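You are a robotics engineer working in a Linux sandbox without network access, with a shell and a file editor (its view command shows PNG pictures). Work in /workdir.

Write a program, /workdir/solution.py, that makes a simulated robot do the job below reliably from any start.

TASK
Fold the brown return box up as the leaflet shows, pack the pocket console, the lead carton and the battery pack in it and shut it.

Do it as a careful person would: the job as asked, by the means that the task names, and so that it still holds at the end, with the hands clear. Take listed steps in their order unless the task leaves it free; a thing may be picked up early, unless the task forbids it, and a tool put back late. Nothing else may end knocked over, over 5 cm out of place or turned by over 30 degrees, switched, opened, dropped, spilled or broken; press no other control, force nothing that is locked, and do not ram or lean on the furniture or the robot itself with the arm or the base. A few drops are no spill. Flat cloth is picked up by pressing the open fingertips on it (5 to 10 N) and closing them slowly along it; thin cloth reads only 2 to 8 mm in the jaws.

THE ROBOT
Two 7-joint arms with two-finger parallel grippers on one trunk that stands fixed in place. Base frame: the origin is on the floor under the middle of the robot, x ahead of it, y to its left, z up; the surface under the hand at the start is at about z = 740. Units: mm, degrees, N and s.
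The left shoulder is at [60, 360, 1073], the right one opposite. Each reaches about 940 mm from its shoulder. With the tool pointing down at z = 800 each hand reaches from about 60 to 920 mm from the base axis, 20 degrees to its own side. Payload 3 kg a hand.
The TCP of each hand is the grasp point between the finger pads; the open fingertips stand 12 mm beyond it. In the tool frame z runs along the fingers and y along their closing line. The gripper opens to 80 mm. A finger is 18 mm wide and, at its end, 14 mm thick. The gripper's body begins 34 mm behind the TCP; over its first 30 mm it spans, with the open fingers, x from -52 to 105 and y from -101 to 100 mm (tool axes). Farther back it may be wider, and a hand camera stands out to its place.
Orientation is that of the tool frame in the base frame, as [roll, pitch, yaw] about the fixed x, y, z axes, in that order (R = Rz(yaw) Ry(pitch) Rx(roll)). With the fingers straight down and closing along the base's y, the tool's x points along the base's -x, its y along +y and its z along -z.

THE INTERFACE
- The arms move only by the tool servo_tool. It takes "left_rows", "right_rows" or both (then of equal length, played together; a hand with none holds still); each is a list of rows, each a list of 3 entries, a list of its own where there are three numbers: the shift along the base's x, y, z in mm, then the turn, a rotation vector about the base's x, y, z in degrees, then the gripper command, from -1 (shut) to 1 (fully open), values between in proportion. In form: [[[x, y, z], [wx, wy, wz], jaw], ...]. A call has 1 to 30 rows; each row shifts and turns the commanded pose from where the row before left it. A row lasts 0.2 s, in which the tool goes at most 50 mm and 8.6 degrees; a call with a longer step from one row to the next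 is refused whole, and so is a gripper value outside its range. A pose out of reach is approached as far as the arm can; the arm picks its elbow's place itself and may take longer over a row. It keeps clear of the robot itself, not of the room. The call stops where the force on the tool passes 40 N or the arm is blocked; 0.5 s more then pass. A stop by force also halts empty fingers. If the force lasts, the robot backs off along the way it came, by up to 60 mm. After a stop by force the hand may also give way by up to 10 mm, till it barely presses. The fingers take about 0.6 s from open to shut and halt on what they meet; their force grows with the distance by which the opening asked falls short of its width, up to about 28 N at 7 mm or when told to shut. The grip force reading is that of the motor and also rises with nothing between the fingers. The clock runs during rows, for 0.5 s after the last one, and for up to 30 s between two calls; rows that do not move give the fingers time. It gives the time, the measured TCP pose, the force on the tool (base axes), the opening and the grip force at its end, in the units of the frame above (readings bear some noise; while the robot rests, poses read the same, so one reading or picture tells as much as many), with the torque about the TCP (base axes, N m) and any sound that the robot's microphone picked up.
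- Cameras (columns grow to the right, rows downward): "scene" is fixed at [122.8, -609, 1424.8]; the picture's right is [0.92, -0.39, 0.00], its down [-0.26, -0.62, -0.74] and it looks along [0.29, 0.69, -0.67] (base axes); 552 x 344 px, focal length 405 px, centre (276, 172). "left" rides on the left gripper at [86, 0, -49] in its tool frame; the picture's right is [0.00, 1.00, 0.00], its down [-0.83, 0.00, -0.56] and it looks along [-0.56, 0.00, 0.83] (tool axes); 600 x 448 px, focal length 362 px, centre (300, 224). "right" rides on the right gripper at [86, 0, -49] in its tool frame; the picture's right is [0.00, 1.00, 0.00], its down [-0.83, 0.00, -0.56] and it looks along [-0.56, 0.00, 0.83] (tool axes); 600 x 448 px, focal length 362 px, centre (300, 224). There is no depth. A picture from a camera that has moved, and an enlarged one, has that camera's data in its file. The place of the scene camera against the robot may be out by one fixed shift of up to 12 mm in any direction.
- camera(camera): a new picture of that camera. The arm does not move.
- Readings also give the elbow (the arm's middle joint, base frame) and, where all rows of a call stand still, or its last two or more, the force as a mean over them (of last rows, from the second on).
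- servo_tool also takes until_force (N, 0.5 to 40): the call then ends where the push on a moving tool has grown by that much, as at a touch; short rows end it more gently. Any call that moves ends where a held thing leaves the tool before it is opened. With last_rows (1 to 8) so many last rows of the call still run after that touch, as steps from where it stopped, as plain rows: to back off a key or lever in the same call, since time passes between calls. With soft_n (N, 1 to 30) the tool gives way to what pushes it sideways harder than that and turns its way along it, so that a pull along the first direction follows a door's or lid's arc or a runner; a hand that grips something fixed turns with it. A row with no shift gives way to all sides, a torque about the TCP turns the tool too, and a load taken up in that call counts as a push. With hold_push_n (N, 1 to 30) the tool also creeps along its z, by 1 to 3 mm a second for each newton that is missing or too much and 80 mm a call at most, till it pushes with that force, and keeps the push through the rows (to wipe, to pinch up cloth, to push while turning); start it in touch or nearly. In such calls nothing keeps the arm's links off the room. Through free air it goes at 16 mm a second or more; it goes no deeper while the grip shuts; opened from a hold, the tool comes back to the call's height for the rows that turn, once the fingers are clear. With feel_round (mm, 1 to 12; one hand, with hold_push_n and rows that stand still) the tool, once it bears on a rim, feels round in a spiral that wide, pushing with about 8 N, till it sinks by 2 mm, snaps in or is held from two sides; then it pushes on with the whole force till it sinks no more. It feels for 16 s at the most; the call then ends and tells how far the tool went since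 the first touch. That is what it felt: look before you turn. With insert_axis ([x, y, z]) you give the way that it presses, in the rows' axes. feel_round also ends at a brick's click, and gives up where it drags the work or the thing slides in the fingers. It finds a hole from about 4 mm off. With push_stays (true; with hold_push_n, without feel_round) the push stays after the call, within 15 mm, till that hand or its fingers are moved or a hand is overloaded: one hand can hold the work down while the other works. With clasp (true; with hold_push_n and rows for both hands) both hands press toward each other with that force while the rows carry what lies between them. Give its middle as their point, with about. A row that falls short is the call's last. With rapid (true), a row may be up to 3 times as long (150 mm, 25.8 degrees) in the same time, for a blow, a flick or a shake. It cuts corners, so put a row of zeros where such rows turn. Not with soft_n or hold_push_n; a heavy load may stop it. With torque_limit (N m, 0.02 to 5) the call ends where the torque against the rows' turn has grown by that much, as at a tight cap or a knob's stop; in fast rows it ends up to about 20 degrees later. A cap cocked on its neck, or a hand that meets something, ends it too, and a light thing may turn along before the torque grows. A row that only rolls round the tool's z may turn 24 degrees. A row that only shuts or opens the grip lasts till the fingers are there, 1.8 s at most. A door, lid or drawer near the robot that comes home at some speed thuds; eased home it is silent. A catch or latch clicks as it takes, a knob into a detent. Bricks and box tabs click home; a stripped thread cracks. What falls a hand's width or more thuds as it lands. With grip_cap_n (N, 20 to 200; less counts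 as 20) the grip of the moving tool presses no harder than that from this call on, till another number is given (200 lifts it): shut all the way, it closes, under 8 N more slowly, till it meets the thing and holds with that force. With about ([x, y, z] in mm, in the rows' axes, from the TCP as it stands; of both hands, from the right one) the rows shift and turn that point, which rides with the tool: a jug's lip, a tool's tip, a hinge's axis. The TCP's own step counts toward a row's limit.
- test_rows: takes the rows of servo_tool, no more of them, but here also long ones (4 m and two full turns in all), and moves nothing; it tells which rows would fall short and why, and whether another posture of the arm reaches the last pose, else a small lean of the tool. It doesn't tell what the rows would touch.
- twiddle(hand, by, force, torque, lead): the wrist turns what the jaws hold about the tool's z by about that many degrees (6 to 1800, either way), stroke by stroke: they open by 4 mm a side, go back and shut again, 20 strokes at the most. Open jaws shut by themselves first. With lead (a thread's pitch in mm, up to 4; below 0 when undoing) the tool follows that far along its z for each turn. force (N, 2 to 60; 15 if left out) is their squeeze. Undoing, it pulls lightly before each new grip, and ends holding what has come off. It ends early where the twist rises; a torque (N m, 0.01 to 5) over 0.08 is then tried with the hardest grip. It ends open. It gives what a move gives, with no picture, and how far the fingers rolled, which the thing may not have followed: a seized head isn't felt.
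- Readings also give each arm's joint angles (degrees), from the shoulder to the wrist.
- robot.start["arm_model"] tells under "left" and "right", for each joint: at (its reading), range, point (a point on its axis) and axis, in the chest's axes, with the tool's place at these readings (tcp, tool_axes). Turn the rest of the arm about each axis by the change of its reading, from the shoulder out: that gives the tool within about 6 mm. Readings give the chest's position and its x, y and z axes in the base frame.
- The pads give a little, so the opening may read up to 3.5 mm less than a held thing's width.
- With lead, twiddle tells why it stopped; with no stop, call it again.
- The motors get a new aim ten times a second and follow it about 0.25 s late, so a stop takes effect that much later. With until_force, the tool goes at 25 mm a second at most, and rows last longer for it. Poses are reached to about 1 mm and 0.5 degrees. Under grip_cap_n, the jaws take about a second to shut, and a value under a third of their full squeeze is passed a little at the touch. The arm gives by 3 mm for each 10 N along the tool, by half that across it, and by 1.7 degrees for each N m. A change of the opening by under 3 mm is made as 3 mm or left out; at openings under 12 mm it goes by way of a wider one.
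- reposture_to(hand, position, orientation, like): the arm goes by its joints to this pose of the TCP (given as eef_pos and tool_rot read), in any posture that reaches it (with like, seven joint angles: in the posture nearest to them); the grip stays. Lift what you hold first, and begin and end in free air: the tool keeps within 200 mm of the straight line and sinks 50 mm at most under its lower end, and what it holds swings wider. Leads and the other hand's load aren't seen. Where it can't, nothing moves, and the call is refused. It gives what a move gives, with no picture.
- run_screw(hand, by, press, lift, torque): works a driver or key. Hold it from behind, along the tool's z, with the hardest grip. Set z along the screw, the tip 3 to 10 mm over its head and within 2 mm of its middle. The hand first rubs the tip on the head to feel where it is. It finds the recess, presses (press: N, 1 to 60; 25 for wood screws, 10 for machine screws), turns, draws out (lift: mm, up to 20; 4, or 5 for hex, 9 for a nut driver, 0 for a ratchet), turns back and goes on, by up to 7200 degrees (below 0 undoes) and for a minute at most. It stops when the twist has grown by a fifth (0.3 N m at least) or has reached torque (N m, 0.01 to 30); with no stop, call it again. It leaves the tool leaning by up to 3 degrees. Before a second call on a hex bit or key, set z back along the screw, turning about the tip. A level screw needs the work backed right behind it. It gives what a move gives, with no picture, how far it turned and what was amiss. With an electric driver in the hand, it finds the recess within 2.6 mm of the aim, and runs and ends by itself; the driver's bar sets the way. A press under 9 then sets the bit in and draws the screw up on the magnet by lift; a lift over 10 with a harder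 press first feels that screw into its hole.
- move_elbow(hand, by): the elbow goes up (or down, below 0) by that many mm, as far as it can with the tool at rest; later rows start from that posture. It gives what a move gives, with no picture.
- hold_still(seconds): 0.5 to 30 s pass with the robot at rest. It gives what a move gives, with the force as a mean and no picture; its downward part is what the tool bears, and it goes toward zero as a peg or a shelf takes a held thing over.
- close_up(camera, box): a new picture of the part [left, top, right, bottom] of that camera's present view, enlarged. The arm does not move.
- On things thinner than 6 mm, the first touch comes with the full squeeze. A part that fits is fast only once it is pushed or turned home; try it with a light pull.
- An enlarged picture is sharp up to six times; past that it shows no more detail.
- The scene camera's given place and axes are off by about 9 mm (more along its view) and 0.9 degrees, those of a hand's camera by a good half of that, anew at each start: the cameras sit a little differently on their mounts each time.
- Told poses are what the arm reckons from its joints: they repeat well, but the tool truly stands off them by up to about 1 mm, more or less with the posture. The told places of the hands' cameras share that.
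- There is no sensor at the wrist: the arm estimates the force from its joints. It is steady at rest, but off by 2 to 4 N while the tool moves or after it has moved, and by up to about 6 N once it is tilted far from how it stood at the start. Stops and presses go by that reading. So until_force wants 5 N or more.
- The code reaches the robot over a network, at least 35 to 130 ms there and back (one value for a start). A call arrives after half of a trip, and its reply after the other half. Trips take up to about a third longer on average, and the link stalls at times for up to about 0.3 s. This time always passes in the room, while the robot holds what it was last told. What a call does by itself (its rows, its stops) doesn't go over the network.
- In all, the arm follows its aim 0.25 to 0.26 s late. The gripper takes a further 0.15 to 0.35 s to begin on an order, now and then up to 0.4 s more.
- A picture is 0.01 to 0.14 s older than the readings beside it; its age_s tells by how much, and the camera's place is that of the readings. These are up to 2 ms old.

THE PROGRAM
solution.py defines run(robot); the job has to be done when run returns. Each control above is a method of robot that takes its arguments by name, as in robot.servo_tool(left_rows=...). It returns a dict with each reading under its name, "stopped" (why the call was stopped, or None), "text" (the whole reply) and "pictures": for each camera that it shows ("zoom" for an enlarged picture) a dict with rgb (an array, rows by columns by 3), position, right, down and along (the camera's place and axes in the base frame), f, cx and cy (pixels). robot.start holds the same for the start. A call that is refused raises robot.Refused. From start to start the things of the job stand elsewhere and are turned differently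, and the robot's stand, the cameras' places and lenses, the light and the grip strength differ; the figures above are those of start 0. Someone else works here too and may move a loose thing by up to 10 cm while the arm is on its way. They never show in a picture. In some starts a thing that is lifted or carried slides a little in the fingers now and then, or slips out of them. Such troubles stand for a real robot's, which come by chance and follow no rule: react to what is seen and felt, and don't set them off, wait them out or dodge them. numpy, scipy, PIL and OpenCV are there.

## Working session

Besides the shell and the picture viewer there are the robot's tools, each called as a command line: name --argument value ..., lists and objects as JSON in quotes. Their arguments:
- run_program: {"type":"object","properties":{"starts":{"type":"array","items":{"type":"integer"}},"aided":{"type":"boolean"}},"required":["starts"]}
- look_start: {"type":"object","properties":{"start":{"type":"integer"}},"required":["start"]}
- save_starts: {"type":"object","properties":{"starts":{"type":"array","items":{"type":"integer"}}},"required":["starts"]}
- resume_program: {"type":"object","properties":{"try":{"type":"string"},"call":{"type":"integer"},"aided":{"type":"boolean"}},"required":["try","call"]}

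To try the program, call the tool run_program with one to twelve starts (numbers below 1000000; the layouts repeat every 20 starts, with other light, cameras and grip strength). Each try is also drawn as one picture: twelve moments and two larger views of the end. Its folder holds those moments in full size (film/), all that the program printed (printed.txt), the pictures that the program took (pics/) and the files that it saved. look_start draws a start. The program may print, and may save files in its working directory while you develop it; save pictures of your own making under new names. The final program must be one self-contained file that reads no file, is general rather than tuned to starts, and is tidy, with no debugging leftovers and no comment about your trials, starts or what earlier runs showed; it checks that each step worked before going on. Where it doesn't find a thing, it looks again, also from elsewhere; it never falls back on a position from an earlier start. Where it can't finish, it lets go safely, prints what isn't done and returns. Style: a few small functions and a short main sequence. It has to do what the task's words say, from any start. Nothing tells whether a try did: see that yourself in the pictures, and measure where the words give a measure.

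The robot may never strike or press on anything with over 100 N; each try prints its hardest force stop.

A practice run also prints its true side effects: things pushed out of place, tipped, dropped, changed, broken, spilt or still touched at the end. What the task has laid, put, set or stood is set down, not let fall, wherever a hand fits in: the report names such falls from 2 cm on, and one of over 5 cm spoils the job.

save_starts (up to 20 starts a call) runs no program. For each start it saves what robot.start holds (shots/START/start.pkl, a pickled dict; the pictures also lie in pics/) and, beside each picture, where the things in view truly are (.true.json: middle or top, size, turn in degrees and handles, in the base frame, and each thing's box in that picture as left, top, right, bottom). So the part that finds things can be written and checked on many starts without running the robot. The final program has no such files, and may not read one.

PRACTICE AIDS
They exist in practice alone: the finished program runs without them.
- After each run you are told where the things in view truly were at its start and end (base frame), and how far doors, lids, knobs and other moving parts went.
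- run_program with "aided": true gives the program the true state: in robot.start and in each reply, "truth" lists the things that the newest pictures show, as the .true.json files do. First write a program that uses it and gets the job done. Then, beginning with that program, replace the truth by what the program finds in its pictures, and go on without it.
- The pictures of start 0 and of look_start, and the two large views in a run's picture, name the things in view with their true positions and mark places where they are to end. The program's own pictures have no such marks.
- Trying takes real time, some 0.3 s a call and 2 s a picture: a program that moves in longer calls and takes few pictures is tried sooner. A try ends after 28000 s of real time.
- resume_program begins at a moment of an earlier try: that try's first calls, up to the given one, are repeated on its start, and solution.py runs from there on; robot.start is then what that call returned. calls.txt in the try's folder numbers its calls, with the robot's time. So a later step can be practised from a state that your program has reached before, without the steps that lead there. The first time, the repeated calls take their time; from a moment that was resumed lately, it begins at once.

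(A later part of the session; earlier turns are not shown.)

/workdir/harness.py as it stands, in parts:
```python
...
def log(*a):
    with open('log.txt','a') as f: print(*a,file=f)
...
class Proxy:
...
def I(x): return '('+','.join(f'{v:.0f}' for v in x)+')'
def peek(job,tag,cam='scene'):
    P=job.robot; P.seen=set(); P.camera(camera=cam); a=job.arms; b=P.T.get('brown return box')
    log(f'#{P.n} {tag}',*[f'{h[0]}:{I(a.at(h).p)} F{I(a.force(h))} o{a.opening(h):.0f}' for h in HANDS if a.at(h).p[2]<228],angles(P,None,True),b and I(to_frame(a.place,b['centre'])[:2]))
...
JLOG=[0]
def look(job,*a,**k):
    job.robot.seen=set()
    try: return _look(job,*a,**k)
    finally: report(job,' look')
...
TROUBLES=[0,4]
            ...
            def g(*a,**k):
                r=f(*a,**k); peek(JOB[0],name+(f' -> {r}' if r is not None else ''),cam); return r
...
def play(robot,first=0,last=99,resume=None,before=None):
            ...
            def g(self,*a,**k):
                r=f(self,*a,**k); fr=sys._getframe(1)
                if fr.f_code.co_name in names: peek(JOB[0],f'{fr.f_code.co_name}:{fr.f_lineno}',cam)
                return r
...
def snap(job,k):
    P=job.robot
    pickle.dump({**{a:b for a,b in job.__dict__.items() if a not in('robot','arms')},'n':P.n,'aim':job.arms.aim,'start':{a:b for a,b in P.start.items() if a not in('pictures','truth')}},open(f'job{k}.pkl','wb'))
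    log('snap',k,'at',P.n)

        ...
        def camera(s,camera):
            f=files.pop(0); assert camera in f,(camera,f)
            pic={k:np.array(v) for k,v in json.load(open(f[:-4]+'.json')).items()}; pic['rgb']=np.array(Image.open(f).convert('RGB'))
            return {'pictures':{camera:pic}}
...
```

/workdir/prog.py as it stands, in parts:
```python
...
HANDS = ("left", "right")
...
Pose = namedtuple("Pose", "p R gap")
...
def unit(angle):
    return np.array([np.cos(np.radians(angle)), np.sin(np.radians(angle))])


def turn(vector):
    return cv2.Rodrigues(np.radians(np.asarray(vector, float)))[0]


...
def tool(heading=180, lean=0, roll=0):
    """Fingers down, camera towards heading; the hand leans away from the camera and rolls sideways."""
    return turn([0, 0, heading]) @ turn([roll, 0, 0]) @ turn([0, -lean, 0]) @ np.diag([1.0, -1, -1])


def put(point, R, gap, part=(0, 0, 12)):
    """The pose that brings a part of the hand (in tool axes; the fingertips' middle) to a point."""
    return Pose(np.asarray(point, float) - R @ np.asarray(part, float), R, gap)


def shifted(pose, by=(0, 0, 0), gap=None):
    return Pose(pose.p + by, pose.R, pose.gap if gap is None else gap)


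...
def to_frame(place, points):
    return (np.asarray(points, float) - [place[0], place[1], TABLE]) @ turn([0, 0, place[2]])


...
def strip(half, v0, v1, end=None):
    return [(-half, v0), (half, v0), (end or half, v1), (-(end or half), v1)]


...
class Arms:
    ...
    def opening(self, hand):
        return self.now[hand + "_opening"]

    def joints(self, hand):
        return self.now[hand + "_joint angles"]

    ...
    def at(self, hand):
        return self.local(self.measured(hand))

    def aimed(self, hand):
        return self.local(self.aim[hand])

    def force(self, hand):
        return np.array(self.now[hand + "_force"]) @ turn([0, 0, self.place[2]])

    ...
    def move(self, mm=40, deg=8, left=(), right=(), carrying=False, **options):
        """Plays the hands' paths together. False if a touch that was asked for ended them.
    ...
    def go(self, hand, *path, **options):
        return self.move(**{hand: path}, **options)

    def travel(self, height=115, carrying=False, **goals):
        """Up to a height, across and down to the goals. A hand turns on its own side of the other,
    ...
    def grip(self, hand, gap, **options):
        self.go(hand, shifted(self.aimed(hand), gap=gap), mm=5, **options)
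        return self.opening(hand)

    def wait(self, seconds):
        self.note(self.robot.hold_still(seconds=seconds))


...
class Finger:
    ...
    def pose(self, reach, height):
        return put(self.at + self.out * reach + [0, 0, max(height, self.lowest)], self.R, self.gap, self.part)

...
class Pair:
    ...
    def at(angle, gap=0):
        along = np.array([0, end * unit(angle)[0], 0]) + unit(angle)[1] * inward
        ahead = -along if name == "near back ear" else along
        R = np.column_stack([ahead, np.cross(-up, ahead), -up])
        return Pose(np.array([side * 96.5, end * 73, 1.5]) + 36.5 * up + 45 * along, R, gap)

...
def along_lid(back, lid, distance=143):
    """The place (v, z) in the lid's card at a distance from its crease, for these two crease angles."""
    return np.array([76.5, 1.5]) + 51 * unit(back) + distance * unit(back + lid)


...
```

View /workdir/tmp/m.png

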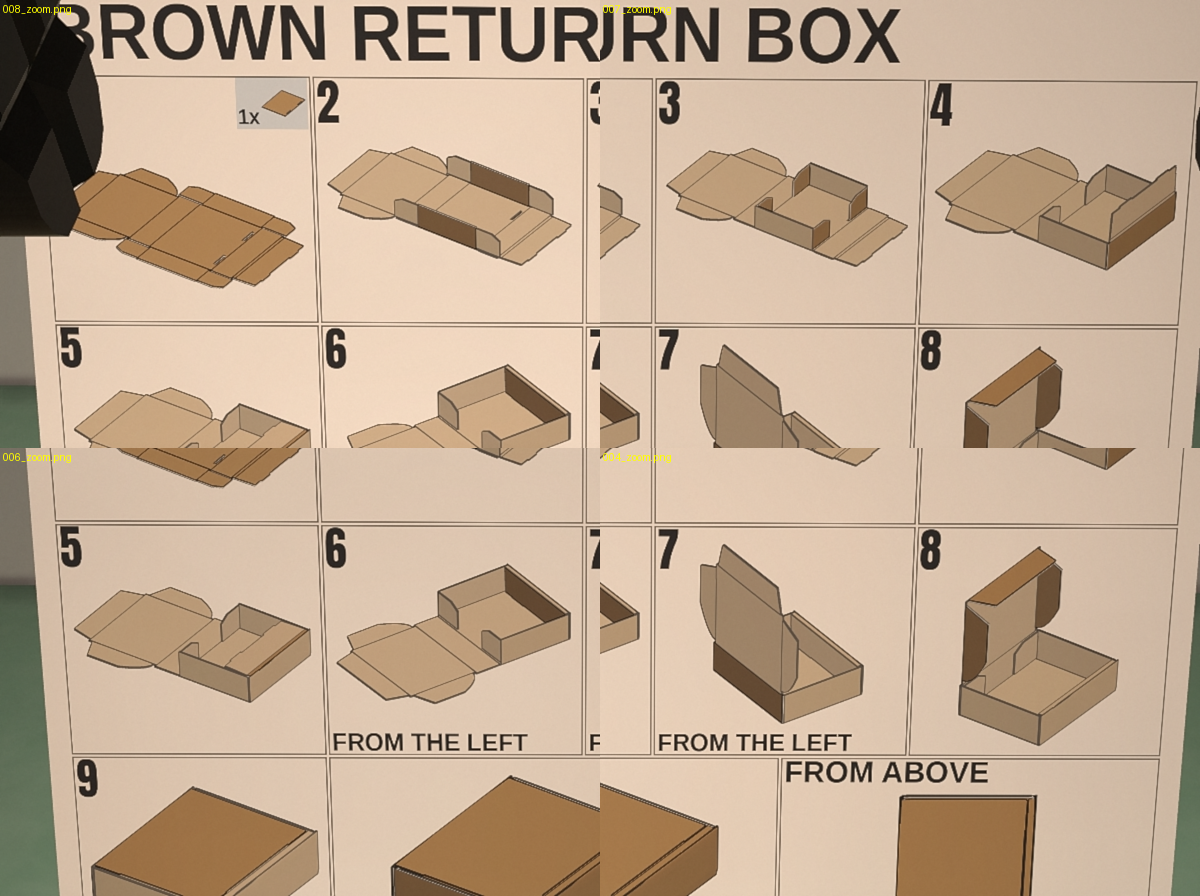

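```bash
cd /workdir; mkdir -p tmp/src_119; cp src/*.py tmp/src_119/; for s in 67 68 69 71; do grep -E "^== (5|6|7|8|9) " runs/118_start$s/log.txt | awk '{printf "%s@%s ",$2,$NF}'; grep -A1 "^== 5" runs/118_start$s/log.txt | tail -1; done; sed -n '/^== 5/,/^== 9/p' runs/118_start67/log.txt
cat > solution.py <<'EOF'
import sys; sys.path.insert(0,'/workdir')
from harness import *
def pk(job,tag):
    peek(job,tag); T=job.robot.T
    log('     ',*[f"{k or 'base'}{I(to_frame(job.arms.place,T[n]['centre']))}" for k in ('','lid','lid flap','wall top') for n in [('brown return box '+k).strip()] if n in job.robot.seen])
def tipped(tilt,gap=0):
    R=turn([tilt,0,0]); pivot=np.array([0,-78,0])
    return Pose(pivot+R@(np.array([0,-73,42])-pivot),R@tool(),gap)
def on_edge(back,lid,flap,gap=0,tilt=0,off=0):
    a=back+lid+flap
    p=np.array([-20,*along_lid(back,lid)+(30+off)*unit(a)]); R=turn([tilt,0,0]); pivot=np.array([0,-78,0])
    return Pose(pivot+R@(p-pivot),tool(180,0,90-a-tilt),gap)
def run(robot):
    TROUBLES[1]=9; JLOG[0]=1
    job=play(robot,6,6,resume='118_start67'); a=job.arms
    a.travel(right=tipped(0,40)); a.grip('right',0); pk(job,'grip')
    a.go('right',*map(tipped,(8,16,25)),mm=10,deg=3); pk(job,'tipped')
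    job.robot.camera(camera='left')
    a.travel(height=230,left=on_edge(-4,-2,0,70,25,50)); pk(job,'behind'); log(I(a.joints('left')))
    a.go('left',on_edge(-4,-2,0,70,25),mm=15); a.grip('left',0); pk(job,'pinched')
    for t,b in((20,5),(15,10),(10,15),(5,20),(0,25)): a.move(left=[on_edge(b,0,0,tilt=t)],right=[tipped(t)],mm=10,deg=3)
    pk(job,'flat')
    a.go('left',*(on_edge(b,0,0) for b in range(30,89,6)),mm=15,deg=4); pk(job,'up'); log(I(a.joints('left')))
    a.go('left',*(on_edge(b,0,0) for b in range(78,23,-6)),mm=15,deg=4); pk(job,'down')
    a.go('left',*(on_edge(b,0,f) for b,f in np.linspace((24,0),(5,112),12)),mm=10,deg=4); pk(job,'flap'); log(I(a.joints('left')))
    snap(job,'X')
    a.go('left',*(on_edge(b,0,f) for b,f in np.linspace((5,112),(20,55),8)),mm=10,deg=4); a.grip('left',40); pk(job,'open')
    a.go('left',on_edge(20,0,55,40,off=60)); pk(job,'off')
    a.wait(10); pk(job,'later')
    a.grip('right',40); pk(job,'free')
    job.look('back','lid','flap',v=170); snap(job,'Y')
EOF
```

```text
5@230 6@240 7@269 8@360 9@383 #240 (523,99,3) 
5@219 6@229 7@260 8@349 9@373 #229 (464,147,3) 
5@220 6@229 7@259 8@343 9@367 #229 (482,133,3) 
5@227 6@237 7@267 8@360 9@384 #237 (522,98,3) 
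== 5 make room for the lid from call 230
#240 (523,99,3) 
== 6 crease the flap from call 240
#269 flap=55
== 7 crease the wings from call 269
#291 
#319 fw=33
#342 fw=93
#360 nw=92 fw=90
== 8 fold the back wall from call 360
#383 top=91 inner=89 back=30 lid=20 flap=33
== 9 pack the console, the carton and the battery from call 383
```

resume_program --try "118_start69" --call 229 --aided true

```text
start 69: the program crashed; ended at 563 s after 58 calls; force stops 1, the hardest at 40 N; side effects: none; picture: runs/122_start69/film.png
truly, at the start (base frame, mm): brown return box middle [436.0, 158.0, 741.0], turned 14.0 degrees; pocket console middle [562.0, -94.0, 757.0], turned 165.0 degrees; brown return box inside top [435.0, 160.0, 743.0], turned 14.0 degrees; lead carton middle [534.0, -179.0, 758.0], turned 158.0 degrees; battery pack middle [507.0, -260.0, 756.0], turned 168.0 degrees; order board middle [537.0, -170.0, 744.0], turned 162.0 degrees; yellow cloth middle [799.0, -264.0, 766.0], its own corners [[800.0, -282.0, 741.0], [791.0, -158.0, 741.0], [777.0, -343.0, 755.0], [820.0, -377.0, 741.0]], 20% lying open; brown return box inner wall middle [475.0, 4.0, 741.0], turned to 0.0 degrees (shut 90.0, open 0.0); brown return box right side middle [554.0, 188.0, 741.0], turned to -0.0 degrees (shut 90.0, open 0.0); brown return box back wall middle [411.0, 257.0, 741.0], turned to -0.0 degrees (shut 90.0, open 0.0); brown return box right back ear middle [529.0, 287.0, 741.0], turned to 0.0 degrees (shut 90.0, open 0.0); brown return box wall top middle [468.0, 31.0, 741.0], turned to -0.0 degrees (shut 90.0, open 0.0); brown return box front wall middle [461.0, 59.0, 741.0], turned to -0.0 degrees (shut 90.0, open 0.0); brown return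 box right front ear middle [579.0, 89.0, 741.0], turned to -0.0 degrees (shut 90.0, open 0.0); red power lead middle [626.0, -474.0, 743.0]; brown return box left side middle [317.0, 128.0, 741.0], turned to -0.0 degrees (shut 90.0, open 0.0)
truly, at the end (base frame, mm): brown return box middle [498.0, 97.0, 741.0], turned 3.0 degrees; pocket console middle [562.0, -94.0, 757.0], turned 165.0 degrees; brown return box inside top [498.0, 98.0, 743.0], turned 3.0 degrees; lead carton middle [534.0, -179.0, 758.0], turned 158.0 degrees; battery pack middle [507.0, -260.0, 756.0], turned 168.0 degrees; brown return box wall top middle [502.0, 23.0, 793.0], turned to 88.9 degrees (shut 90.0, open 0.0); brown return box front wall middle [503.0, 20.0, 767.0], turned to 89.4 degrees (shut 90.0, open 0.0); brown return box left front ear middle [435.0, 19.0, 767.0], turned to 89.6 degrees (shut 90.0, open 0.0); brown return box inner wall middle [502.0, 27.0, 768.0], turned to 90.3 degrees (shut 90.0, open 0.0); order board middle [537.0, -170.0, 744.0], turned 162.0 degrees; brown return box left back ear middle [425.0, 169.0, 767.0], turned to 84.1 degrees (shut 90.0, open 0.0); brown return box left side middle [401.0, 91.0, 767.0], turned to 89.6 degrees (shut 90.0, open 0.0); brown return box right back ear middle [562.0, 177.0, 767.0], turned to 83.9 degrees (shut 90.0, open 0.0); brown return box lid flap middle [483.0, 361.0, 826.0], turned to 52.1 degrees (shut 90.0, open 0.0); brown return box lid middle [487.0, 289.0, 778.0], turned to 13.2 degrees (shut 90.0, open 0.0); brown return box back wall middle [492.0, 198.0, 746.0], turned to 9.5 degrees (shut 90.0, open 0.0)
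truly, parts that move: brown return box inner wall turns from 90 (shut) to 0 (open) degrees: 0 at the start, 0 to 108.3 on the way, 90.3 at the end; brown return box right side turns from 90 (shut) to 0 (open) degrees: -0 at the start, -0 to 154.3 on the way, 89.3 at the end; brown return box back wall turns from 90 (shut) to 0 (open) degrees: -0 at the start, -2.9 to 51.9 on the way, 9.5 at the end; brown return box right back ear turns from 90 (shut) to 0 (open) degrees: 0 at the start, -55 to 145.1 on the way, 83.9 at the end; brown return box wall top turns from 90 (shut) to 0 (open) degrees: -0 at the start, -0.1 to 93.5 on the way, 88.9 at the end; brown return box front wall turns from 90 (shut) to 0 (open) degrees: -0 at the start, -0 to 90.5 on the way, 89.4 at the end; brown return box right front ear turns from 90 (shut) to 0 (open) degrees: -0 at the start, -57.3 to 145.1 on the way, 89.6 at the end; brown return box left side turns from 90 (shut) to 0 (open) degrees: -0 at the start, -0 to 146.9 on the way, 89.6 at the end
Traceback (most recent call last):
  File "solution.py", line 31, in run
    job.look('back','lid','flap',v=170); snap(job,'Y')
    ~~~~~~~~^^^^^^^^^^^^^^^^^^^^^^^^^^^
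  File "/workdir/harness.py", line 87, in look
    try: return _look(job,*a,**k)
                ~~~~~^^^^^^^^^^^^
  File "/workdir/prog.py", line 535, in look
    raise Trouble("the box is not seen clearly")
prog.Trouble: the box is not seen clearly
```

```bash
cd /workdir; sed -i 's/118_start67/118_start69/' solution.py; grep -n 118_ solution.py
```

```text
15:    job=play(robot,6,6,resume='118_start69'); a=job.arms
```

resume_program --try "118_start69" --call 229 --aided true

```text
start 69: the program ran to its end; ended at 542 s after 41 calls; force stops 0; side effects: none; picture: runs/123_start69/film.png
truly, at the start (base frame, mm): brown return box middle [436.0, 158.0, 741.0], turned 14.0 degrees; pocket console middle [562.0, -94.0, 757.0], turned 165.0 degrees; brown return box inside top [435.0, 160.0, 743.0], turned 14.0 degrees; lead carton middle [534.0, -179.0, 758.0], turned 158.0 degrees; battery pack middle [507.0, -260.0, 756.0], turned 168.0 degrees; order board middle [537.0, -170.0, 744.0], turned 162.0 degrees; yellow cloth middle [799.0, -264.0, 766.0], its own corners [[800.0, -282.0, 741.0], [791.0, -158.0, 741.0], [777.0, -343.0, 755.0], [820.0, -377.0, 741.0]], 20% lying open; brown return box inner wall middle [475.0, 4.0, 741.0], turned to 0.0 degrees (shut 90.0, open 0.0); brown return box right side middle [554.0, 188.0, 741.0], turned to -0.0 degrees (shut 90.0, open 0.0); brown return box back wall middle [411.0, 257.0, 741.0], turned to -0.0 degrees (shut 90.0, open 0.0); brown return box right back ear middle [529.0, 287.0, 741.0], turned to 0.0 degrees (shut 90.0, open 0.0); brown return box wall top middle [468.0, 31.0, 741.0], turned to -0.0 degrees (shut 90.0, open 0.0); brown return box front wall middle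 [461.0, 59.0, 741.0], turned to -0.0 degrees (shut 90.0, open 0.0); brown return box right front ear middle [579.0, 89.0, 741.0], turned to -0.0 degrees (shut 90.0, open 0.0); red power lead middle [626.0, -474.0, 743.0]; brown return box left side middle [317.0, 128.0, 741.0], turned to -0.0 degrees (shut 90.0, open 0.0)
truly, at the end (base frame, mm): brown return box middle [480.0, 133.0, 741.0], turned 3.0 degrees; pocket console middle [562.0, -94.0, 757.0], turned 165.0 degrees; brown return box inside top [480.0, 135.0, 743.0], turned 3.0 degrees; lead carton middle [534.0, -179.0, 758.0], turned 158.0 degrees; battery pack middle [507.0, -260.0, 756.0], turned 168.0 degrees; brown return box wall top middle [484.0, 59.0, 793.0], turned to 88.8 degrees (shut 90.0, open 0.0); brown return box inner wall middle [484.0, 63.0, 768.0], turned to 90.4 degrees (shut 90.0, open 0.0); brown return box front wall middle [484.0, 56.0, 767.0], turned to 89.4 degrees (shut 90.0, open 0.0); brown return box left front ear middle [417.0, 56.0, 767.0], turned to 89.6 degrees (shut 90.0, open 0.0); brown return box lid flap middle [466.0, 397.0, 825.0], turned to 51.8 degrees (shut 90.0, open 0.0); brown return box left side middle [384.0, 128.0, 767.0], turned to 89.6 degrees (shut 90.0, open 0.0); brown return box right side middle [577.0, 138.0, 767.0], turned to 89.3 degrees (shut 90.0, open 0.0); brown return box lid middle [470.0, 326.0, 777.0], turned to 14.0 degrees (shut 90.0, open 0.0); brown return box left back ear middle [408.0, 205.0, 767.0], turned to 84.1 degrees (shut 90.0, open 0.0); brown return box right back ear middle [544.0, 213.0, 767.0], turned to 83.9 degrees (shut 90.0, open 0.0); brown return box left lid wing middle [359.0, 323.0, 778.0], turned to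 0.1 degrees (shut 90.0, open 0.0)
truly, parts that move: brown return box inner wall turns from 90 (shut) to 0 (open) degrees: 0 at the start, 0 to 90.7 on the way, 90.4 at the end; brown return box right side turns from 90 (shut) to 0 (open) degrees: -0 at the start, -0 to 89.7 on the way, 89.3 at the end; brown return box back wall turns from 90 (shut) to 0 (open) degrees: -0 at the start, -1.7 to -0 on the way, -0.3 at the end; brown return box right back ear turns from 90 (shut) to 0 (open) degrees: 0 at the start, 0 to 86.5 on the way, 83.9 at the end; brown return box wall top turns from 90 (shut) to 0 (open) degrees: -0 at the start, -0 to 92.2 on the way, 88.8 at the end; brown return box front wall turns from 90 (shut) to 0 (open) degrees: -0 at the start, -0 to 90.5 on the way, 89.4 at the end; brown return box right front ear turns from 90 (shut) to 0 (open) degrees: -0 at the start, -0 to 90 on the way, 89.6 at the end; brown return box left side turns from 90 (shut) to 0 (open) degrees: -0 at the start, -0 to 89.7 on the way, 89.6 at the end
```

```bash
cd /workdir; ./l 200 70
```

```text
/workdir/runs/123_start69
== 6 end at call 230
#234 grip r:(1,-73,42) F(2,-1,1) o10 ns=90 fs=90 nfe=90 nbe=84 fbe=81 front=90 top=92 inner=88 (-1,1)
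      base(-1,1,2) lid(-1,200,1) wall top(-1,-74,52)
#236 tipped r:(0,-92,40) F(0,0,-1) o10  (-1,-8)
      base(-1,-8,35) lid(-1,174,114) lid flap(-0,259,150) wall top(-1,-97,50)
#239 behind l:(-20,320,158) F(0,-1,-1) o70 r:(-0,-92,40) F(-1,-0,-2) o10 ffe=90 (-2,-8)
      base(-2,-8,34) lid(-1,175,113) lid flap(-1,260,149) wall top(-2,-96,50)
(-12,21,-26,133,57,94,-71)
#242 pinched l:(-20,273,141) F(-1,-1,-1) o3 r:(-0,-92,40) F(-0,1,-2) o10 lid=-2 (-2,-8)
      base(-2,-8,34) lid(-2,177,108) lid flap(-1,264,138) wall top(-2,-96,50)
#248 flat l:(-20,281,96) F(-2,1,-2) o3 r:(-0,-74,42) F(1,-3,0) o10 lid=12 (-2,-0)
      base(-2,-0,4) lid(-1,190,51) lid flap(-0,272,92) wall top(-2,-74,53)
#250 up l:(-20,100,224) F(-2,1,-1) o3 r:(-0,-74,42) F(1,-2,1) o10 fbe=86 lid=42 flap=-9 (-2,1)
      base(-2,1,6) lid(-1,103,121) lid flap(-1,100,214) wall top(-2,-74,53)
(8,-14,8,152,11,41,11)
#252 down l:(-20,281,93) F(-0,-1,-2) o3 r:(-0,-74,42) F(1,-1,-0) o10 fbe=84 top=90 inner=91 lid=13 flap=-3 (-2,-0)
      base(-2,-0,2) lid(-1,189,47) lid flap(-1,272,89) wall top(-2,-74,53)
#255 flap l:(-19,255,46) F(-1,-3,0) o3 r:(-0,-73,42) F(-0,3,-3) o10 lid=6 flap=110 (-2,-0)
      base(-2,-0,2) lid(-0,199,9) lid flap(-0,260,36) wall top(-2,-73,53)
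(71,34,-56,154,11,16,10)
snap X at 255
#258 open l:(-19,266,97) F(-2,0,-1) o40 r:(0,-74,42) F(-0,-1,-2) o10 lid=14 flap=52 (-2,-0)
      base(-2,-0,2) lid(-1,193,37) lid flap(0,264,85) wall top(-2,-74,53)
#260 off l:(-20,282,156) F(-1,1,-1) o40 r:(-0,-74,42) F(1,-1,-2) o10  (-2,-0)
      base(-2,-0,2) lid(-1,193,37) lid flap(-1,264,85) wall top(-2,-73,53)
#262 later l:(-20,282,155) F(-2,-0,-1) o40 r:(-0,-74,42) F(1,-1,-2) o10  (-2,-0)
      base(-2,-0,2) lid(-1,193,37) lid flap(-1,264,85) wall top(-2,-74,53)
#264 free l:(-19,282,155) F(-2,-0,-1) o40 r:(-0,-74,42) F(1,-1,-2) o40  (-2,-0)
      base(-2,-0,1) lid(-1,193,37) lid flap(-1,264,85) wall top(-2,-74,53)
#270 (481,132,3) 
   J (29,-6,-22,130,2,80,10) (-2,16,48,123,-7,38,-38)
snap Y at 270
```

```bash
cd /workdir; cat > tmp/xp.py <<'EOF'
import sys; sys.path.insert(0,'/workdir')
from harness import *
def pk(job,tag,cams=('scene',)):
    P=job.robot; a=job.arms; P.seen=set()
    for c in cams: P.camera(camera=c)
    T=P.T; g=lambda k:T[('brown return box '+k).strip()]; has=lambda k:('brown return box '+k).strip() in P.seen
    s=''
    if has('') and has('lid'):
        b=to_frame(a.place,g('')['centre']); c=to_frame(a.place,g('lid')['centre']); tilt=np.degrees(np.arcsin(np.clip((b[2]-1.3)/77,0,1))); l=g('lid')['now']
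        crease=b[1:]+76.5*unit(tilt); d=c[1:]-crease; own=np.array([51,0])+71.5*unit(l)
        back=np.degrees(np.arctan2(d[1],d[0])-np.arctan2(own[1],own[0]))-tilt
        s=f"base{I(b)} yaw{g('')['yaw']-a.place[2]:.0f} back~{back:.0f} lid={l:.0f}"
    s+=''.join(f" {n}={g(k)['now']:.0f}" for n,k in (('back','back wall'),('flap','lid flap'),('nw','left lid wing'),('fw','right lid wing')) if has(k))
    log(f'#{P.n} {tag}',*[f'{h[0]}:{I(a.at(h).p)} F{I(a.force(h))} o{a.opening(h):.0f}' for h in HANDS if a.at(h).p[2]<260],s,*(['J',I(a.joints('left'))] if JLOG[0] else []))
def tip(pose,tilt):
    R=turn([tilt,0,0]); pivot=np.array([0,-78,0])
    return Pose(pivot+R@(pose.p-pivot),R@pose.R,pose.gap)
def on_edge(back,lid,flap,gap=0,off=0):
    a=back+lid+flap
    return Pose(np.array([-20,*along_lid(back,lid)+(30+off)*unit(a)]),tool(180,0,90-a),gap)
EOF
cat > solution.py <<'EOF'
import sys; sys.path.insert(0,'/workdir/tmp')
from xp import *
def run(robot):
    TROUBLES[1]=9; JLOG[0]=1
    job=play(robot,6,6,resume='118_start69'); a=job.arms
    log([ [round(x) for x in r] for r in job.robot.start['arm_model']['left']['range']])
    hold=Pose(np.array([0,-73,23]),tool(),0)
    a.travel(right=shifted(hold,gap=40)); a.grip('right',0); pk(job,'grip')
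    a.go('right',*(tip(hold,t) for t in (8,16,25)),mm=10,deg=3); pk(job,'tipped')
    a.travel(height=230,left=tip(on_edge(-1,0,0,70,50),25))
    a.go('left',tip(on_edge(-1,0,0,70),25),mm=15); a.grip('left',0); pk(job,'pinched')
    a.move(left=[tip(on_edge(25-t,0,0),t) for t in (20,15,10,5,0)],right=[tip(hold,t) for t in (20,15,10,5,0)],mm=10,deg=3)
    a.go('right',hold._replace(R=tool(180,0,6)),deg=2); pk(job,'flat')
    a.go('left',*(on_edge(b,0,0) for b in range(30,89,6)),mm=15,deg=4); pk(job,'up')
    for off in (3,6,9): a.go('left',on_edge(86,0,0,off=off),mm=3); pk(job,f'off{off}')
    a.wait(3)
    a.go('left',on_edge(84,0,0),*(on_edge(b,0,0) for b in range(78,38,-6)),mm=15,deg=4); pk(job,'down')
    a.grip('left',60); a.go('left',on_edge(40,0,0,60,off=60)); a.go('right',hold,deg=2); a.grip('right',40); pk(job,'free')
    job.box.update(back=25,lid=15)
    job.look('back','lid','flap',v=170); log({k:round(job.box[k]) for k in('back','lid','flap')}); pk(job,'end',('scene','left')); snap(job,'Y')
EOF
```

```text
(no output)
```

resume_program --try "118_start69" --call 229 --aided true

```text
start 69: the program ran to its end; ended at 527 s after 37 calls; force stops 0; side effects: none; picture: runs/124_start69/film.png
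truly, at the start (base frame, mm): brown return box middle [436.0, 158.0, 741.0], turned 14.0 degrees; pocket console middle [562.0, -94.0, 757.0], turned 165.0 degrees; brown return box inside top [435.0, 160.0, 743.0], turned 14.0 degrees; lead carton middle [534.0, -179.0, 758.0], turned 158.0 degrees; battery pack middle [507.0, -260.0, 756.0], turned 168.0 degrees; order board middle [537.0, -170.0, 744.0], turned 162.0 degrees; yellow cloth middle [799.0, -264.0, 766.0], its own corners [[800.0, -282.0, 741.0], [791.0, -158.0, 741.0], [777.0, -343.0, 755.0], [820.0, -377.0, 741.0]], 20% lying open; brown return box inner wall middle [475.0, 4.0, 741.0], turned to 0.0 degrees (shut 90.0, open 0.0); brown return box right side middle [554.0, 188.0, 741.0], turned to -0.0 degrees (shut 90.0, open 0.0); brown return box back wall middle [411.0, 257.0, 741.0], turned to -0.0 degrees (shut 90.0, open 0.0); brown return box right back ear middle [529.0, 287.0, 741.0], turned to 0.0 degrees (shut 90.0, open 0.0); brown return box wall top middle [468.0, 31.0, 741.0], turned to -0.0 degrees (shut 90.0, open 0.0); brown return box front wall middle [461.0, 59.0, 741.0], turned to -0.0 degrees (shut 90.0, open 0.0); brown return box right front ear middle [579.0, 89.0, 741.0], turned to -0.0 degrees (shut 90.0, open 0.0); red power lead middle [626.0, -474.0, 743.0]; brown return box left side middle [317.0, 128.0, 741.0], turned to -0.0 degrees (shut 90.0, open 0.0)
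truly, at the end (base frame, mm): brown return box middle [481.0, 133.0, 741.0], turned 3.0 degrees; pocket console middle [562.0, -94.0, 757.0], turned 165.0 degrees; brown return box inside top [481.0, 134.0, 743.0], turned 3.0 degrees; lead carton middle [534.0, -179.0, 758.0], turned 158.0 degrees; battery pack middle [507.0, -260.0, 756.0], turned 168.0 degrees; brown return box lid flap middle [468.0, 380.0, 872.0], turned to -1.4 degrees (shut 90.0, open 0.0); brown return box wall top middle [485.0, 59.0, 793.0], turned to 89.1 degrees (shut 90.0, open 0.0); brown return box inner wall middle [485.0, 63.0, 768.0], turned to 90.1 degrees (shut 90.0, open 0.0); brown return box front wall middle [485.0, 56.0, 767.0], turned to 89.4 degrees (shut 90.0, open 0.0); brown return box left front ear middle [418.0, 56.0, 767.0], turned to 89.6 degrees (shut 90.0, open 0.0); brown return box lid middle [472.0, 308.0, 813.0], turned to 9.0 degrees (shut 90.0, open 0.0); brown return box left side middle [385.0, 128.0, 767.0], turned to 89.6 degrees (shut 90.0, open 0.0); brown return box left lid wing middle [360.0, 305.0, 815.0], turned to 0.1 degrees (shut 90.0, open 0.0); brown return box right lid wing middle [583.0, 317.0, 815.0], turned to 0.4 degrees (shut 90.0, open 0.0); brown return box right side middle [578.0, 138.0, 767.0], turned to 89.4 degrees (shut 90.0, open 0.0); brown return box left back ear middle [409.0, 205.0, 767.0], turned to 84.5 degrees (shut 90.0, open 0.0)
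truly, parts that move: brown return box inner wall turns from 90 (shut) to 0 (open) degrees: 0 at the start, 0 to 90.3 on the way, 90.1 at the end; brown return box right side turns from 90 (shut) to 0 (open) degrees: -0 at the start, -0 to 89.7 on the way, 89.4 at the end; brown return box back wall turns from 90 (shut) to 0 (open) degrees: -0 at the start, -1.7 to 69.4 on the way, 30.6 at the end; brown return box right back ear turns from 90 (shut) to 0 (open) degrees: 0 at the start, 0 to 88.2 on the way, 84.1 at the end; brown return box wall top turns from 90 (shut) to 0 (open) degrees: -0 at the start, -0 to 92.4 on the way, 89.1 at the end; brown return box front wall turns from 90 (shut) to 0 (open) degrees: -0 at the start, -0 to 90.5 on the way, 89.4 at the end; brown return box right front ear turns from 90 (shut) to 0 (open) degrees: -0 at the start, -0 to -0 on the way, -0 at the end; brown return box left side turns from 90 (shut) to 0 (open) degrees: -0 at the start, -0 to 89.7 on the way, 89.6 at the end
```

```bash
cd /workdir; ./l 200 70
```

```text
/workdir/runs/124_start69
== 6 end at call 230
[[-164, 164], [-99, 99], [-164, 164], [6, 174], [-164, 164], [-33, 179], [-209, 119]]
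#234 grip r:(0,-73,23) F(-0,-2,0) o9 base(-1,-0,2) yaw-0 back~-1 lid=-0 back=0 J (3,-7,-2,131,1,80,3)
#236 tipped r:(1,-83,23) F(1,-1,-2) o9 base(-0,-7,34) yaw-0 back~-2 lid=-1 back=-2 flap=0 nw=0 J (3,-7,-2,131,1,80,3)
#240 pinched l:(-21,266,158) F(-0,-3,-2) o3 r:(1,-83,23) F(1,0,-2) o9 base(-0,-7,34) yaw-0 back~-1 lid=-0 flap=-0 nw=0 fw=0 J (-7,14,-23,141,60,83,-68)
#243 flat l:(-20,279,95) F(-1,-3,-2) o3 r:(0,-72,25) F(-0,3,1) o10 base(-1,1,2) yaw-0 back~16 lid=11 flap=-2 nw=0 fw=0 J (-7,25,-23,137,63,82,-76)
#245 up l:(-20,101,224) F(-2,2,-2) o3 r:(1,-73,24) F(1,-1,1) o10 base(-1,-0,3) yaw-0 back~65 lid=23 back=66 flap=-5 nw=0 J (8,-14,8,152,12,40,10)
#247 off3 l:(-20,93,227) F(-2,1,-2) o3 r:(1,-73,24) F(0,-1,2) o10 base(-1,1,5) yaw-0 back~68 lid=21 back=69 flap=-5 nw=0 J (8,-14,10,151,9,42,14)
#249 off6 l:(-20,93,230) F(-0,0,-4) o3 r:(1,-73,24) F(1,-1,2) o10 base(-1,1,6) yaw-0 back~68 lid=19 back=69 flap=-4 nw=0 J (8,-14,10,151,9,42,14)
#251 off9 l:(-20,94,233) F(-2,1,-5) o3 r:(1,-73,25) F(1,-1,2) o11 base(-1,2,8) yaw-0 back~67 lid=18 back=69 flap=-4 nw=0 J (8,-15,10,151,9,42,14)
#254 down l:(-20,243,151) F(-1,-2,-3) o3 r:(1,-72,24) F(-1,1,2) o10 base(-1,1,3) yaw-0 back~33 lid=9 flap=-2 nw=0 fw=0 J (4,4,-23,148,56,62,-59)
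#259 free l:(-20,294,183) F(-2,-1,-2) o60 r:(1,-74,23) F(-1,-0,-2) o40 base(-1,-0,1) yaw-0 back~31 lid=9 back=31 flap=-1 J (-1,2,-27,144,49,70,-57)
#264 (482,132,3) ns=90 fs=89 front=89 top=89 inner=90 lid=9
   J (8,-6,-2,130,4,80,8) (30,11,15,124,8,38,-48)
{'back': 30, 'lid': 9, 'flap': 3}
#266 end r:(-18,-66,230) F(0,-0,0) o0 base(-1,1,1) yaw-0 back~31 lid=9 flap=-1 nw=0 fw=0 J (8,-6,-2,130,4,80,8)
snap Y at 266
```

```bash
cd /workdir; cat >> tmp/xp.py <<'EOF'
HOLD=Pose(np.array([0,-73,23]),tool(),0)
def in_lid(back,lid,point): return np.array([0,*along_lid(back,lid,0)])+turn([back+lid,0,0])@point
def on_wing(back,lid,s,angle,gap=0,off=0,cone=22):
    out=np.array([s*unit(angle)[0],0,unit(angle)[1]]); w=np.array([0,1,0]); c,si=unit(cone)
    z=-(c*w+si*out); x=-s*(c*out-si*w)
    return Pose(in_lid(back,lid,np.array([s*91.5,116,0])+34*out-off*z),turn([back+lid,0,0])@np.column_stack([x,np.cross(z,x),z]),gap)
def over_wing(back,lid,s,reach,n,w=100):
    return put(in_lid(back,lid,np.array([s*(91.5+reach),w,n])),tool(-90),0,(-9,14*s,12))
def arc(a,r): c,s=unit(a); return r*c+1.5*s, r*s-1.5*c
EOF
cat > solution.py <<'EOF'
import sys; sys.path.insert(0,'/workdir/tmp')
from xp import *
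def run(robot):
    TROUBLES[1]=9; JLOG[0]=1
    job=play(robot,6,6,resume='118_start69'); a=job.arms; hold=HOLD
    a.travel(right=shifted(hold,gap=40)); a.grip('right',0)
    a.go('right',*(tip(hold,t) for t in (8,16,25)),mm=10,deg=3)
    a.travel(height=230,left=tip(on_edge(-1,0,0,70,50),25))
    a.go('left',tip(on_edge(-1,0,0,70),25),mm=15); a.grip('left',0)
    a.move(left=[tip(on_edge(25-t,0,0),t) for t in (20,15,10,5,0)],right=[tip(hold,t) for t in (20,15,10,5,0)],mm=10,deg=3)
    a.go('right',hold._replace(R=tool(180,0,6)),deg=2)
    a.go('left',*(on_edge(*s) for s in np.linspace((25,0,0),(84,4,-35),10)),mm=15,deg=4); pk(job,'up')
    a.go('left',on_edge(88,12,-45),mm=5); pk(job,'more')
    a.wait(2)
    a.go('left',*(on_edge(*s) for s in np.linspace((84,8,-35),(35,8,-10),8)),mm=15,deg=4); pk(job,'down')
    a.grip('left',60); a.go('left',on_edge(35,8,-10,60,off=60)); a.go('right',hold,deg=2); a.grip('right',40)
    job.box.update(back=30,lid=10)
    job.look('back','lid','flap',v=170); log({k:round(job.box[k]) for k in('back','lid','flap')}); pk(job,'end',('scene','left')); snap(job,'Y')
    b,l=job.box['back'],job.box['lid']
    a.travel(right=shifted(hold,gap=40)); a.grip('right',0)
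    for s in (-1,1):
        a.travel(height=230,left=on_wing(b,l,s,0,50,60)); pk(job,'by')
        a.go('left',on_wing(b,l,s,0,50),mm=15); pk(job,'at'); a.grip('left',0); pk(job,'pinch')
        a.go('left',*(on_wing(b,l,s,t) for t in range(15,106,15))); pk(job,'twisted')
        a.go('left',*(on_wing(b,l,s,t) for t in range(95,49,-15))); a.grip('left',40); a.go('left',on_wing(b,l,s,50,40,60)); pk(job,'ajar')
    snap(job,'Z')
EOF
```

```text
(no output)
```

resume_program --try "118_start69" --call 229 --aided true

```text
start 69: the program crashed; ended at 536 s after 33 calls; force stops 0; side effects: parcel front is still touched; parcel inner is still touched; picture: runs/125_start69/film.png
truly, at the start (base frame, mm): brown return box middle [436.0, 158.0, 741.0], turned 14.0 degrees; pocket console middle [562.0, -94.0, 757.0], turned 165.0 degrees; brown return box inside top [435.0, 160.0, 743.0], turned 14.0 degrees; lead carton middle [534.0, -179.0, 758.0], turned 158.0 degrees; battery pack middle [507.0, -260.0, 756.0], turned 168.0 degrees; order board middle [537.0, -170.0, 744.0], turned 162.0 degrees; yellow cloth middle [799.0, -264.0, 766.0], its own corners [[800.0, -282.0, 741.0], [791.0, -158.0, 741.0], [777.0, -343.0, 755.0], [820.0, -377.0, 741.0]], 20% lying open; brown return box inner wall middle [475.0, 4.0, 741.0], turned to 0.0 degrees (shut 90.0, open 0.0); brown return box right side middle [554.0, 188.0, 741.0], turned to -0.0 degrees (shut 90.0, open 0.0); brown return box back wall middle [411.0, 257.0, 741.0], turned to -0.0 degrees (shut 90.0, open 0.0); brown return box right back ear middle [529.0, 287.0, 741.0], turned to 0.0 degrees (shut 90.0, open 0.0); brown return box wall top middle [468.0, 31.0, 741.0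], turned to -0.0 degrees (shut 90.0, open 0.0); brown return box front wall middle [461.0, 59.0, 741.0], turned to -0.0 degrees (shut 90.0, open 0.0); brown return box right front ear middle [579.0, 89.0, 741.0], turned to -0.0 degrees (shut 90.0, open 0.0); red power lead middle [626.0, -474.0, 743.0]; brown return box left side middle [317.0, 128.0, 741.0], turned to -0.0 degrees (shut 90.0, open 0.0)
truly, at the end (base frame, mm): brown return box middle [481.0, 132.0, 742.0], turned 3.0 degrees; pocket console middle [562.0, -94.0, 757.0], turned 165.0 degrees; brown return box inside top [481.0, 134.0, 743.0], turned 3.0 degrees; lead carton middle [534.0, -179.0, 758.0], turned 158.0 degrees; battery pack middle [507.0, -260.0, 756.0], turned 168.0 degrees; brown return box front wall middle [485.0, 56.0, 767.0], turned to 89.5 degrees (shut 90.0, open 0.0); brown return box inner wall middle [485.0, 62.0, 768.0], turned to 91.3 degrees (shut 90.0, open 0.0); brown return box wall top middle [485.0, 59.0, 793.0], turned to 89.3 degrees (shut 90.0, open 0.0); brown return box left front ear middle [418.0, 55.0, 767.0], turned to 89.6 degrees (shut 90.0, open 0.0); brown return box right side middle [578.0, 137.0, 767.0], turned to 89.3 degrees (shut 90.0, open 0.0); brown return box left side middle [385.0, 127.0, 767.0], turned to 89.6 degrees (shut 90.0, open 0.0); brown return box lid flap middle [469.0, 376.0, 875.0], turned to -17.6 degrees (shut 90.0, open 0.0); brown return box right back ear middle [546.0, 212.0, 767.0], turned to 84.4 degrees (shut 90.0, open 0.0); brown return box left back ear middle [409.0, 204.0, 767.0], turned to 84.8 degrees (shut 90.0, open 0.0); brown return box back wall middle [476.0, 230.0, 755.0], turned to 32.6 degrees (shut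 90.0, open 0.0); brown return box left lid wing middle [361.0, 301.0, 820.0], turned to 0.1 degrees (shut 90.0, open 0.0)
truly, parts that move: brown return box inner wall turns from 90 (shut) to 0 (open) degrees: 0 at the start, 0 to 91.3 on the way, 91.3 at the end; brown return box right side turns from 90 (shut) to 0 (open) degrees: -0 at the start, -0 to 89.7 on the way, 89.3 at the end; brown return box back wall turns from 90 (shut) to 0 (open) degrees: -0 at the start, -1.7 to 81.5 on the way, 32.6 at the end; brown return box right back ear turns from 90 (shut) to 0 (open) degrees: 0 at the start, 0 to 88.3 on the way, 84.4 at the end; brown return box wall top turns from 90 (shut) to 0 (open) degrees: -0 at the start, -0 to 92.4 on the way, 89.3 at the end; brown return box front wall turns from 90 (shut) to 0 (open) degrees: -0 at the start, -0 to 90.5 on the way, 89.5 at the end; brown return box right front ear turns from 90 (shut) to 0 (open) degrees: -0 at the start, -0 to -0 on the way, -0 at the end; brown return box left side turns from 90 (shut) to 0 (open) degrees: -0 at the start, -0 to 89.7 on the way, 89.6 at the end
Traceback (most recent call last):
  File "solution.py", line 22, in run
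    a.travel(height=230,left=on_wing(b,l,s,0,50,60)); pk(job,'by')
    ~~~~~~~~^^^^^^^^^^^^^^^^^^^^^^^^^^^^^^^^^^^^^^^^
  File "/workdir/prog.py", line 248, in travel
    self.move(carrying=carrying, **paths)
    ~~~~~~~~~^^^^^^^^^^^^^^^^^^^^^^^^^^^^
  File "/workdir/prog.py", line 207, in move
    raise Trouble(f"a move was stopped: {stop}" if stop else f"the {short[0]} hand fell short")
prog.Trouble: the left hand fell short
```

```bash
cd /workdir; ./l 200 70
```

```text
/workdir/runs/125_start69
== 6 end at call 230
#241 up l:(-21,105,219) F(-1,2,-3) o3 r:(1,-73,24) F(1,-2,2) o10 base(-1,-0,2) yaw-0 back~71 lid=20 back=72 flap=-37 nw=0 J (13,-13,-5,154,54,45,-30)
#243 more l:(-21,71,218) F(-2,1,-0) o3 r:(1,-73,24) F(2,-1,3) o10 base(-1,-0,2) yaw-0 back~81 lid=21 back=81 flap=-46 nw=0 fw=0 J (16,-12,-2,153,55,41,-26)
#246 down l:(-21,248,145) F(-2,-1,-0) o3 r:(1,-73,24) F(0,0,2) o10 base(-1,-0,2) yaw-0 back~31 lid=12 flap=-11 nw=0 J (-1,10,-23,145,60,72,-66)
#255 (482,132,3) ns=90 fs=89 front=89 top=89 inner=90 lid=10 flap=-18(-10)
   J (7,-6,-1,130,4,80,8) (30,11,15,123,8,39,-48)
{'back': 32, 'lid': 11, 'flap': -10}
#257 end r:(-18,-66,231) F(-0,-2,0) o0 base(-1,1,1) yaw-0 back~33 lid=10 flap=-18 nw=0 fw=0 J (7,-6,-1,130,4,80,8)
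snap Y at 257
 #262 left SHORT (row 13: joint 4 at its end (1 is at the shoulder); short by 18.0 mm and 0.0 degrees) <>
 J (-31,-38,8,174,69,61,-57) (45,38,-0,115,0,27,41) E (-44,283,1373) (243,-178,1272) P (370,365,980) (486,59,763)
```

```bash
cd /workdir; cat > solution.py <<'EOF'
import sys; sys.path.insert(0,'/workdir/tmp')
from xp import *
def run(robot):
    TROUBLES[1]=9; JLOG[0]=0
    job=play(robot,6,6,resume='118_start69'); a=job.arms; hold=HOLD
    a.travel(right=shifted(hold,gap=40)); a.grip('right',0)
    a.go('right',*(tip(hold,t) for t in (8,16,25)),mm=10,deg=3)
    a.travel(height=230,left=tip(on_edge(-1,0,0,70,50),25))
    a.go('left',tip(on_edge(-1,0,0,70),25),mm=15); a.grip('left',0)
    a.move(left=[tip(on_edge(25-t,0,0),t) for t in (20,15,10,5,0)],right=[tip(hold,t) for t in (20,15,10,5,0)],mm=10,deg=3)
    a.go('right',hold._replace(R=tool(180,0,6)),deg=2)
    a.go('left',*(on_edge(*s) for s in np.linspace((25,0,0),(88,10,-35),10)),mm=15,deg=4); pk(job,'up')
    a.go('left',*(on_edge(*s) for s in np.linspace((88,10,-35),(30,8,0),8)),mm=15,deg=4)
    a.go('right',hold,deg=2)
    a.go('left',*(on_edge(*s) for s in np.linspace((30,8,0),(3,0,118),10)),mm=10,deg=4); pk(job,'flap')
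    a.go('left',*(on_edge(*s) for s in np.linspace((3,0,118),(3,0,70),4)),mm=10,deg=4); pk(job,'flat')
    for top in (0,10,18,25):
        ts=list(np.linspace(0,top,6)); 
        for part in (ts,ts[::-1]):
            a.move(left=[tip(on_edge(3-1.8*t,0,70+.8*t),t) for t in part],right=[tip(hold,t) for t in part],mm=10,deg=3)
            if part is ts: a.wait(2); pk(job,f'rev{top}')
        a.grip('left',50); p=a.aimed('left'); a.go('left',shifted(p,(0,0,130)),mm=10); a.wait(5); pk(job,'rest',('scene','left'))
        a.go('left',p,mm=10); a.grip('left',0)
EOF
```

```text
(no output)
```

resume_program --try "118_start69" --call 229 --aided true

```text
start 69: the program ran to its end; ended at 609 s after 62 calls; force stops 0; side effects: parcel front is still touched; parcel inner is still touched; parcel flap is still touched; picture: runs/126_start69/film.png
truly, at the start (base frame, mm): brown return box middle [436.0, 158.0, 741.0], turned 14.0 degrees; pocket console middle [562.0, -94.0, 757.0], turned 165.0 degrees; brown return box inside top [435.0, 160.0, 743.0], turned 14.0 degrees; lead carton middle [534.0, -179.0, 758.0], turned 158.0 degrees; battery pack middle [507.0, -260.0, 756.0], turned 168.0 degrees; order board middle [537.0, -170.0, 744.0], turned 162.0 degrees; yellow cloth middle [799.0, -264.0, 766.0], its own corners [[800.0, -282.0, 741.0], [791.0, -158.0, 741.0], [777.0, -343.0, 755.0], [820.0, -377.0, 741.0]], 20% lying open; brown return box inner wall middle [475.0, 4.0, 741.0], turned to 0.0 degrees (shut 90.0, open 0.0); brown return box right side middle [554.0, 188.0, 741.0], turned to -0.0 degrees (shut 90.0, open 0.0); brown return box back wall middle [411.0, 257.0, 741.0], turned to -0.0 degrees (shut 90.0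, open 0.0); brown return box right back ear middle [529.0, 287.0, 741.0], turned to 0.0 degrees (shut 90.0, open 0.0); brown return box wall top middle [468.0, 31.0, 741.0], turned to -0.0 degrees (shut 90.0, open 0.0); brown return box front wall middle [461.0, 59.0, 741.0], turned to -0.0 degrees (shut 90.0, open 0.0); brown return box right front ear middle [579.0, 89.0, 741.0], turned to -0.0 degrees (shut 90.0, open 0.0); red power lead middle [626.0, -474.0, 743.0]; brown return box left side middle [317.0, 128.0, 741.0], turned to -0.0 degrees (shut 90.0, open 0.0)
truly, at the end (base frame, mm): brown return box middle [479.0, 135.0, 742.0], turned 3.0 degrees; pocket console middle [562.0, -94.0, 757.0], turned 165.0 degrees; brown return box inside top [479.0, 136.0, 744.0], turned 3.0 degrees; lead carton middle [534.0, -179.0, 758.0], turned 158.0 degrees; battery pack middle [507.0, -260.0, 756.0], turned 168.0 degrees; brown return box front wall middle [483.0, 58.0, 767.0], turned to 89.7 degrees (shut 90.0, open 0.0); brown return box inner wall middle [482.0, 64.0, 768.0], turned to 91.5 degrees (shut 90.0, open 0.0); brown return box lid flap middle [464.0, 410.0, 778.0], turned to 66.0 degrees (shut 90.0, open 0.0); brown return box wall top middle [483.0, 61.0, 793.0], turned to 89.1 degrees (shut 90.0, open 0.0); brown return box right front ear middle [550.0, 65.0, 767.0], turned to 89.6 degrees (shut 90.0, open 0.0); brown return box lid middle [468.0, 333.0, 750.0], turned to 8.7 degrees (shut 90.0, open 0.0); brown return box right side middle [575.0, 140.0, 768.0], turned to 89.3 degrees (shut 90.0, open 0.0); brown return box left lid wing middle [357.0, 330.0, 750.0], turned to 0.1 degrees (shut 90.0, open 0.0); brown return box left side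 middle [382.0, 129.0, 768.0], turned to 89.6 degrees (shut 90.0, open 0.0); brown return box right lid wing middle [579.0, 342.0, 750.0], turned to 0.4 degrees (shut 90.0, open 0.0); brown return box right back ear middle [543.0, 214.0, 769.0], turned to 83.7 degrees (shut 90.0, open 0.0)
truly, parts that move: brown return box inner wall turns from 90 (shut) to 0 (open) degrees: 0 at the start, 0 to 91.6 on the way, 91.5 at the end; brown return box right side turns from 90 (shut) to 0 (open) degrees: -0 at the start, -0 to 89.7 on the way, 89.3 at the end; brown return box back wall turns from 90 (shut) to 0 (open) degrees: -0 at the start, -2.9 to 79.6 on the way, -2.9 at the end; brown return box right back ear turns from 90 (shut) to 0 (open) degrees: 0 at the start, 0 to 83.9 on the way, 83.7 at the end; brown return box wall top turns from 90 (shut) to 0 (open) degrees: -0 at the start, -0 to 92.2 on the way, 89.1 at the end; brown return box front wall turns from 90 (shut) to 0 (open) degrees: -0 at the start, -0 to 90.5 on the way, 89.7 at the end; brown return box right front ear turns from 90 (shut) to 0 (open) degrees: -0 at the start, -0 to 89.6 on the way, 89.6 at the end; brown return box left side turns from 90 (shut) to 0 (open) degrees: -0 at the start, -0 to 89.7 on the way, 89.6 at the end
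```

```bash
cd /workdir; ./l 200 70
```

```text
/workdir/runs/126_start69
== 6 end at call 230
#241 up l:(-21,72,221) F(-2,2,-3) o3 r:(-1,-73,24) F(-0,-2,2) o10 base(-3,-1,2) yaw-0 back~79 lid=20 back=80 flap=-36 nw=0 fw=0
#245 flap l:(-20,255,38) F(-2,-0,1) o3 r:(-1,-73,23) F(2,1,-2) o9 base(-3,1,2) yaw-0 back~-1 lid=4 back=0 flap=116 nw=0 fw=0
#247 flat l:(-20,279,40) F(-2,1,-2) o3 r:(-1,-73,23) F(2,-1,-2) o9 base(-3,-0,2) yaw-0 back~-1 lid=4 flap=69 nw=0 fw=0
#250 rev0 l:(-20,279,41) F(-2,0,-0) o3 r:(-1,-73,23) F(2,-1,-2) o9 base(-3,-0,2) yaw-0 back~-1 lid=4 flap=69 nw=0 fw=0
#256 rest l:(-20,278,170) F(-2,-1,-1) o50 r:(-1,-73,23) F(1,0,-2) o9 base(-3,1,2) yaw-0 back~2 lid=7 back=3 flap=59
#261 rev10 l:(-20,274,40) F(-2,-4,-1) o3 r:(-1,-76,24) F(-0,4,-3) o9 base(-3,-0,15) yaw-0 back~-16 lid=5 flap=72 nw=0 fw=0
#267 rest l:(-20,279,170) F(-2,-1,-0) o50 r:(-0,-73,23) F(1,-1,-2) o9 base(-3,-0,2) yaw-0 back~-1 lid=8 back=-1 flap=59
#272 rev18 l:(-20,267,39) F(-3,3,-1) o3 r:(-1,-80,23) F(1,-3,-0) o9 base(-3,-4,24) yaw-0 back~-31 lid=7 flap=80 nw=0 fw=0
#278 rest l:(-20,279,171) F(-2,-0,-1) o50 r:(-1,-73,23) F(-0,-1,-1) o9 base(-3,-0,2) yaw-0 back~-1 lid=8 back=-1 flap=59
#283 rev25 l:(-20,256,38) F(-3,2,0) o3 r:(0,-83,23) F(2,-2,-2) o9 base(-2,-7,33) yaw-0 back~-42 lid=4 flap=86 nw=0 fw=0
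#289 rest l:(-20,279,170) F(-2,0,-2) o50 r:(-1,-73,24) F(1,-1,-2) o9 base(-3,1,2) yaw-0 back~-2 lid=9 back=-3 flap=59
```

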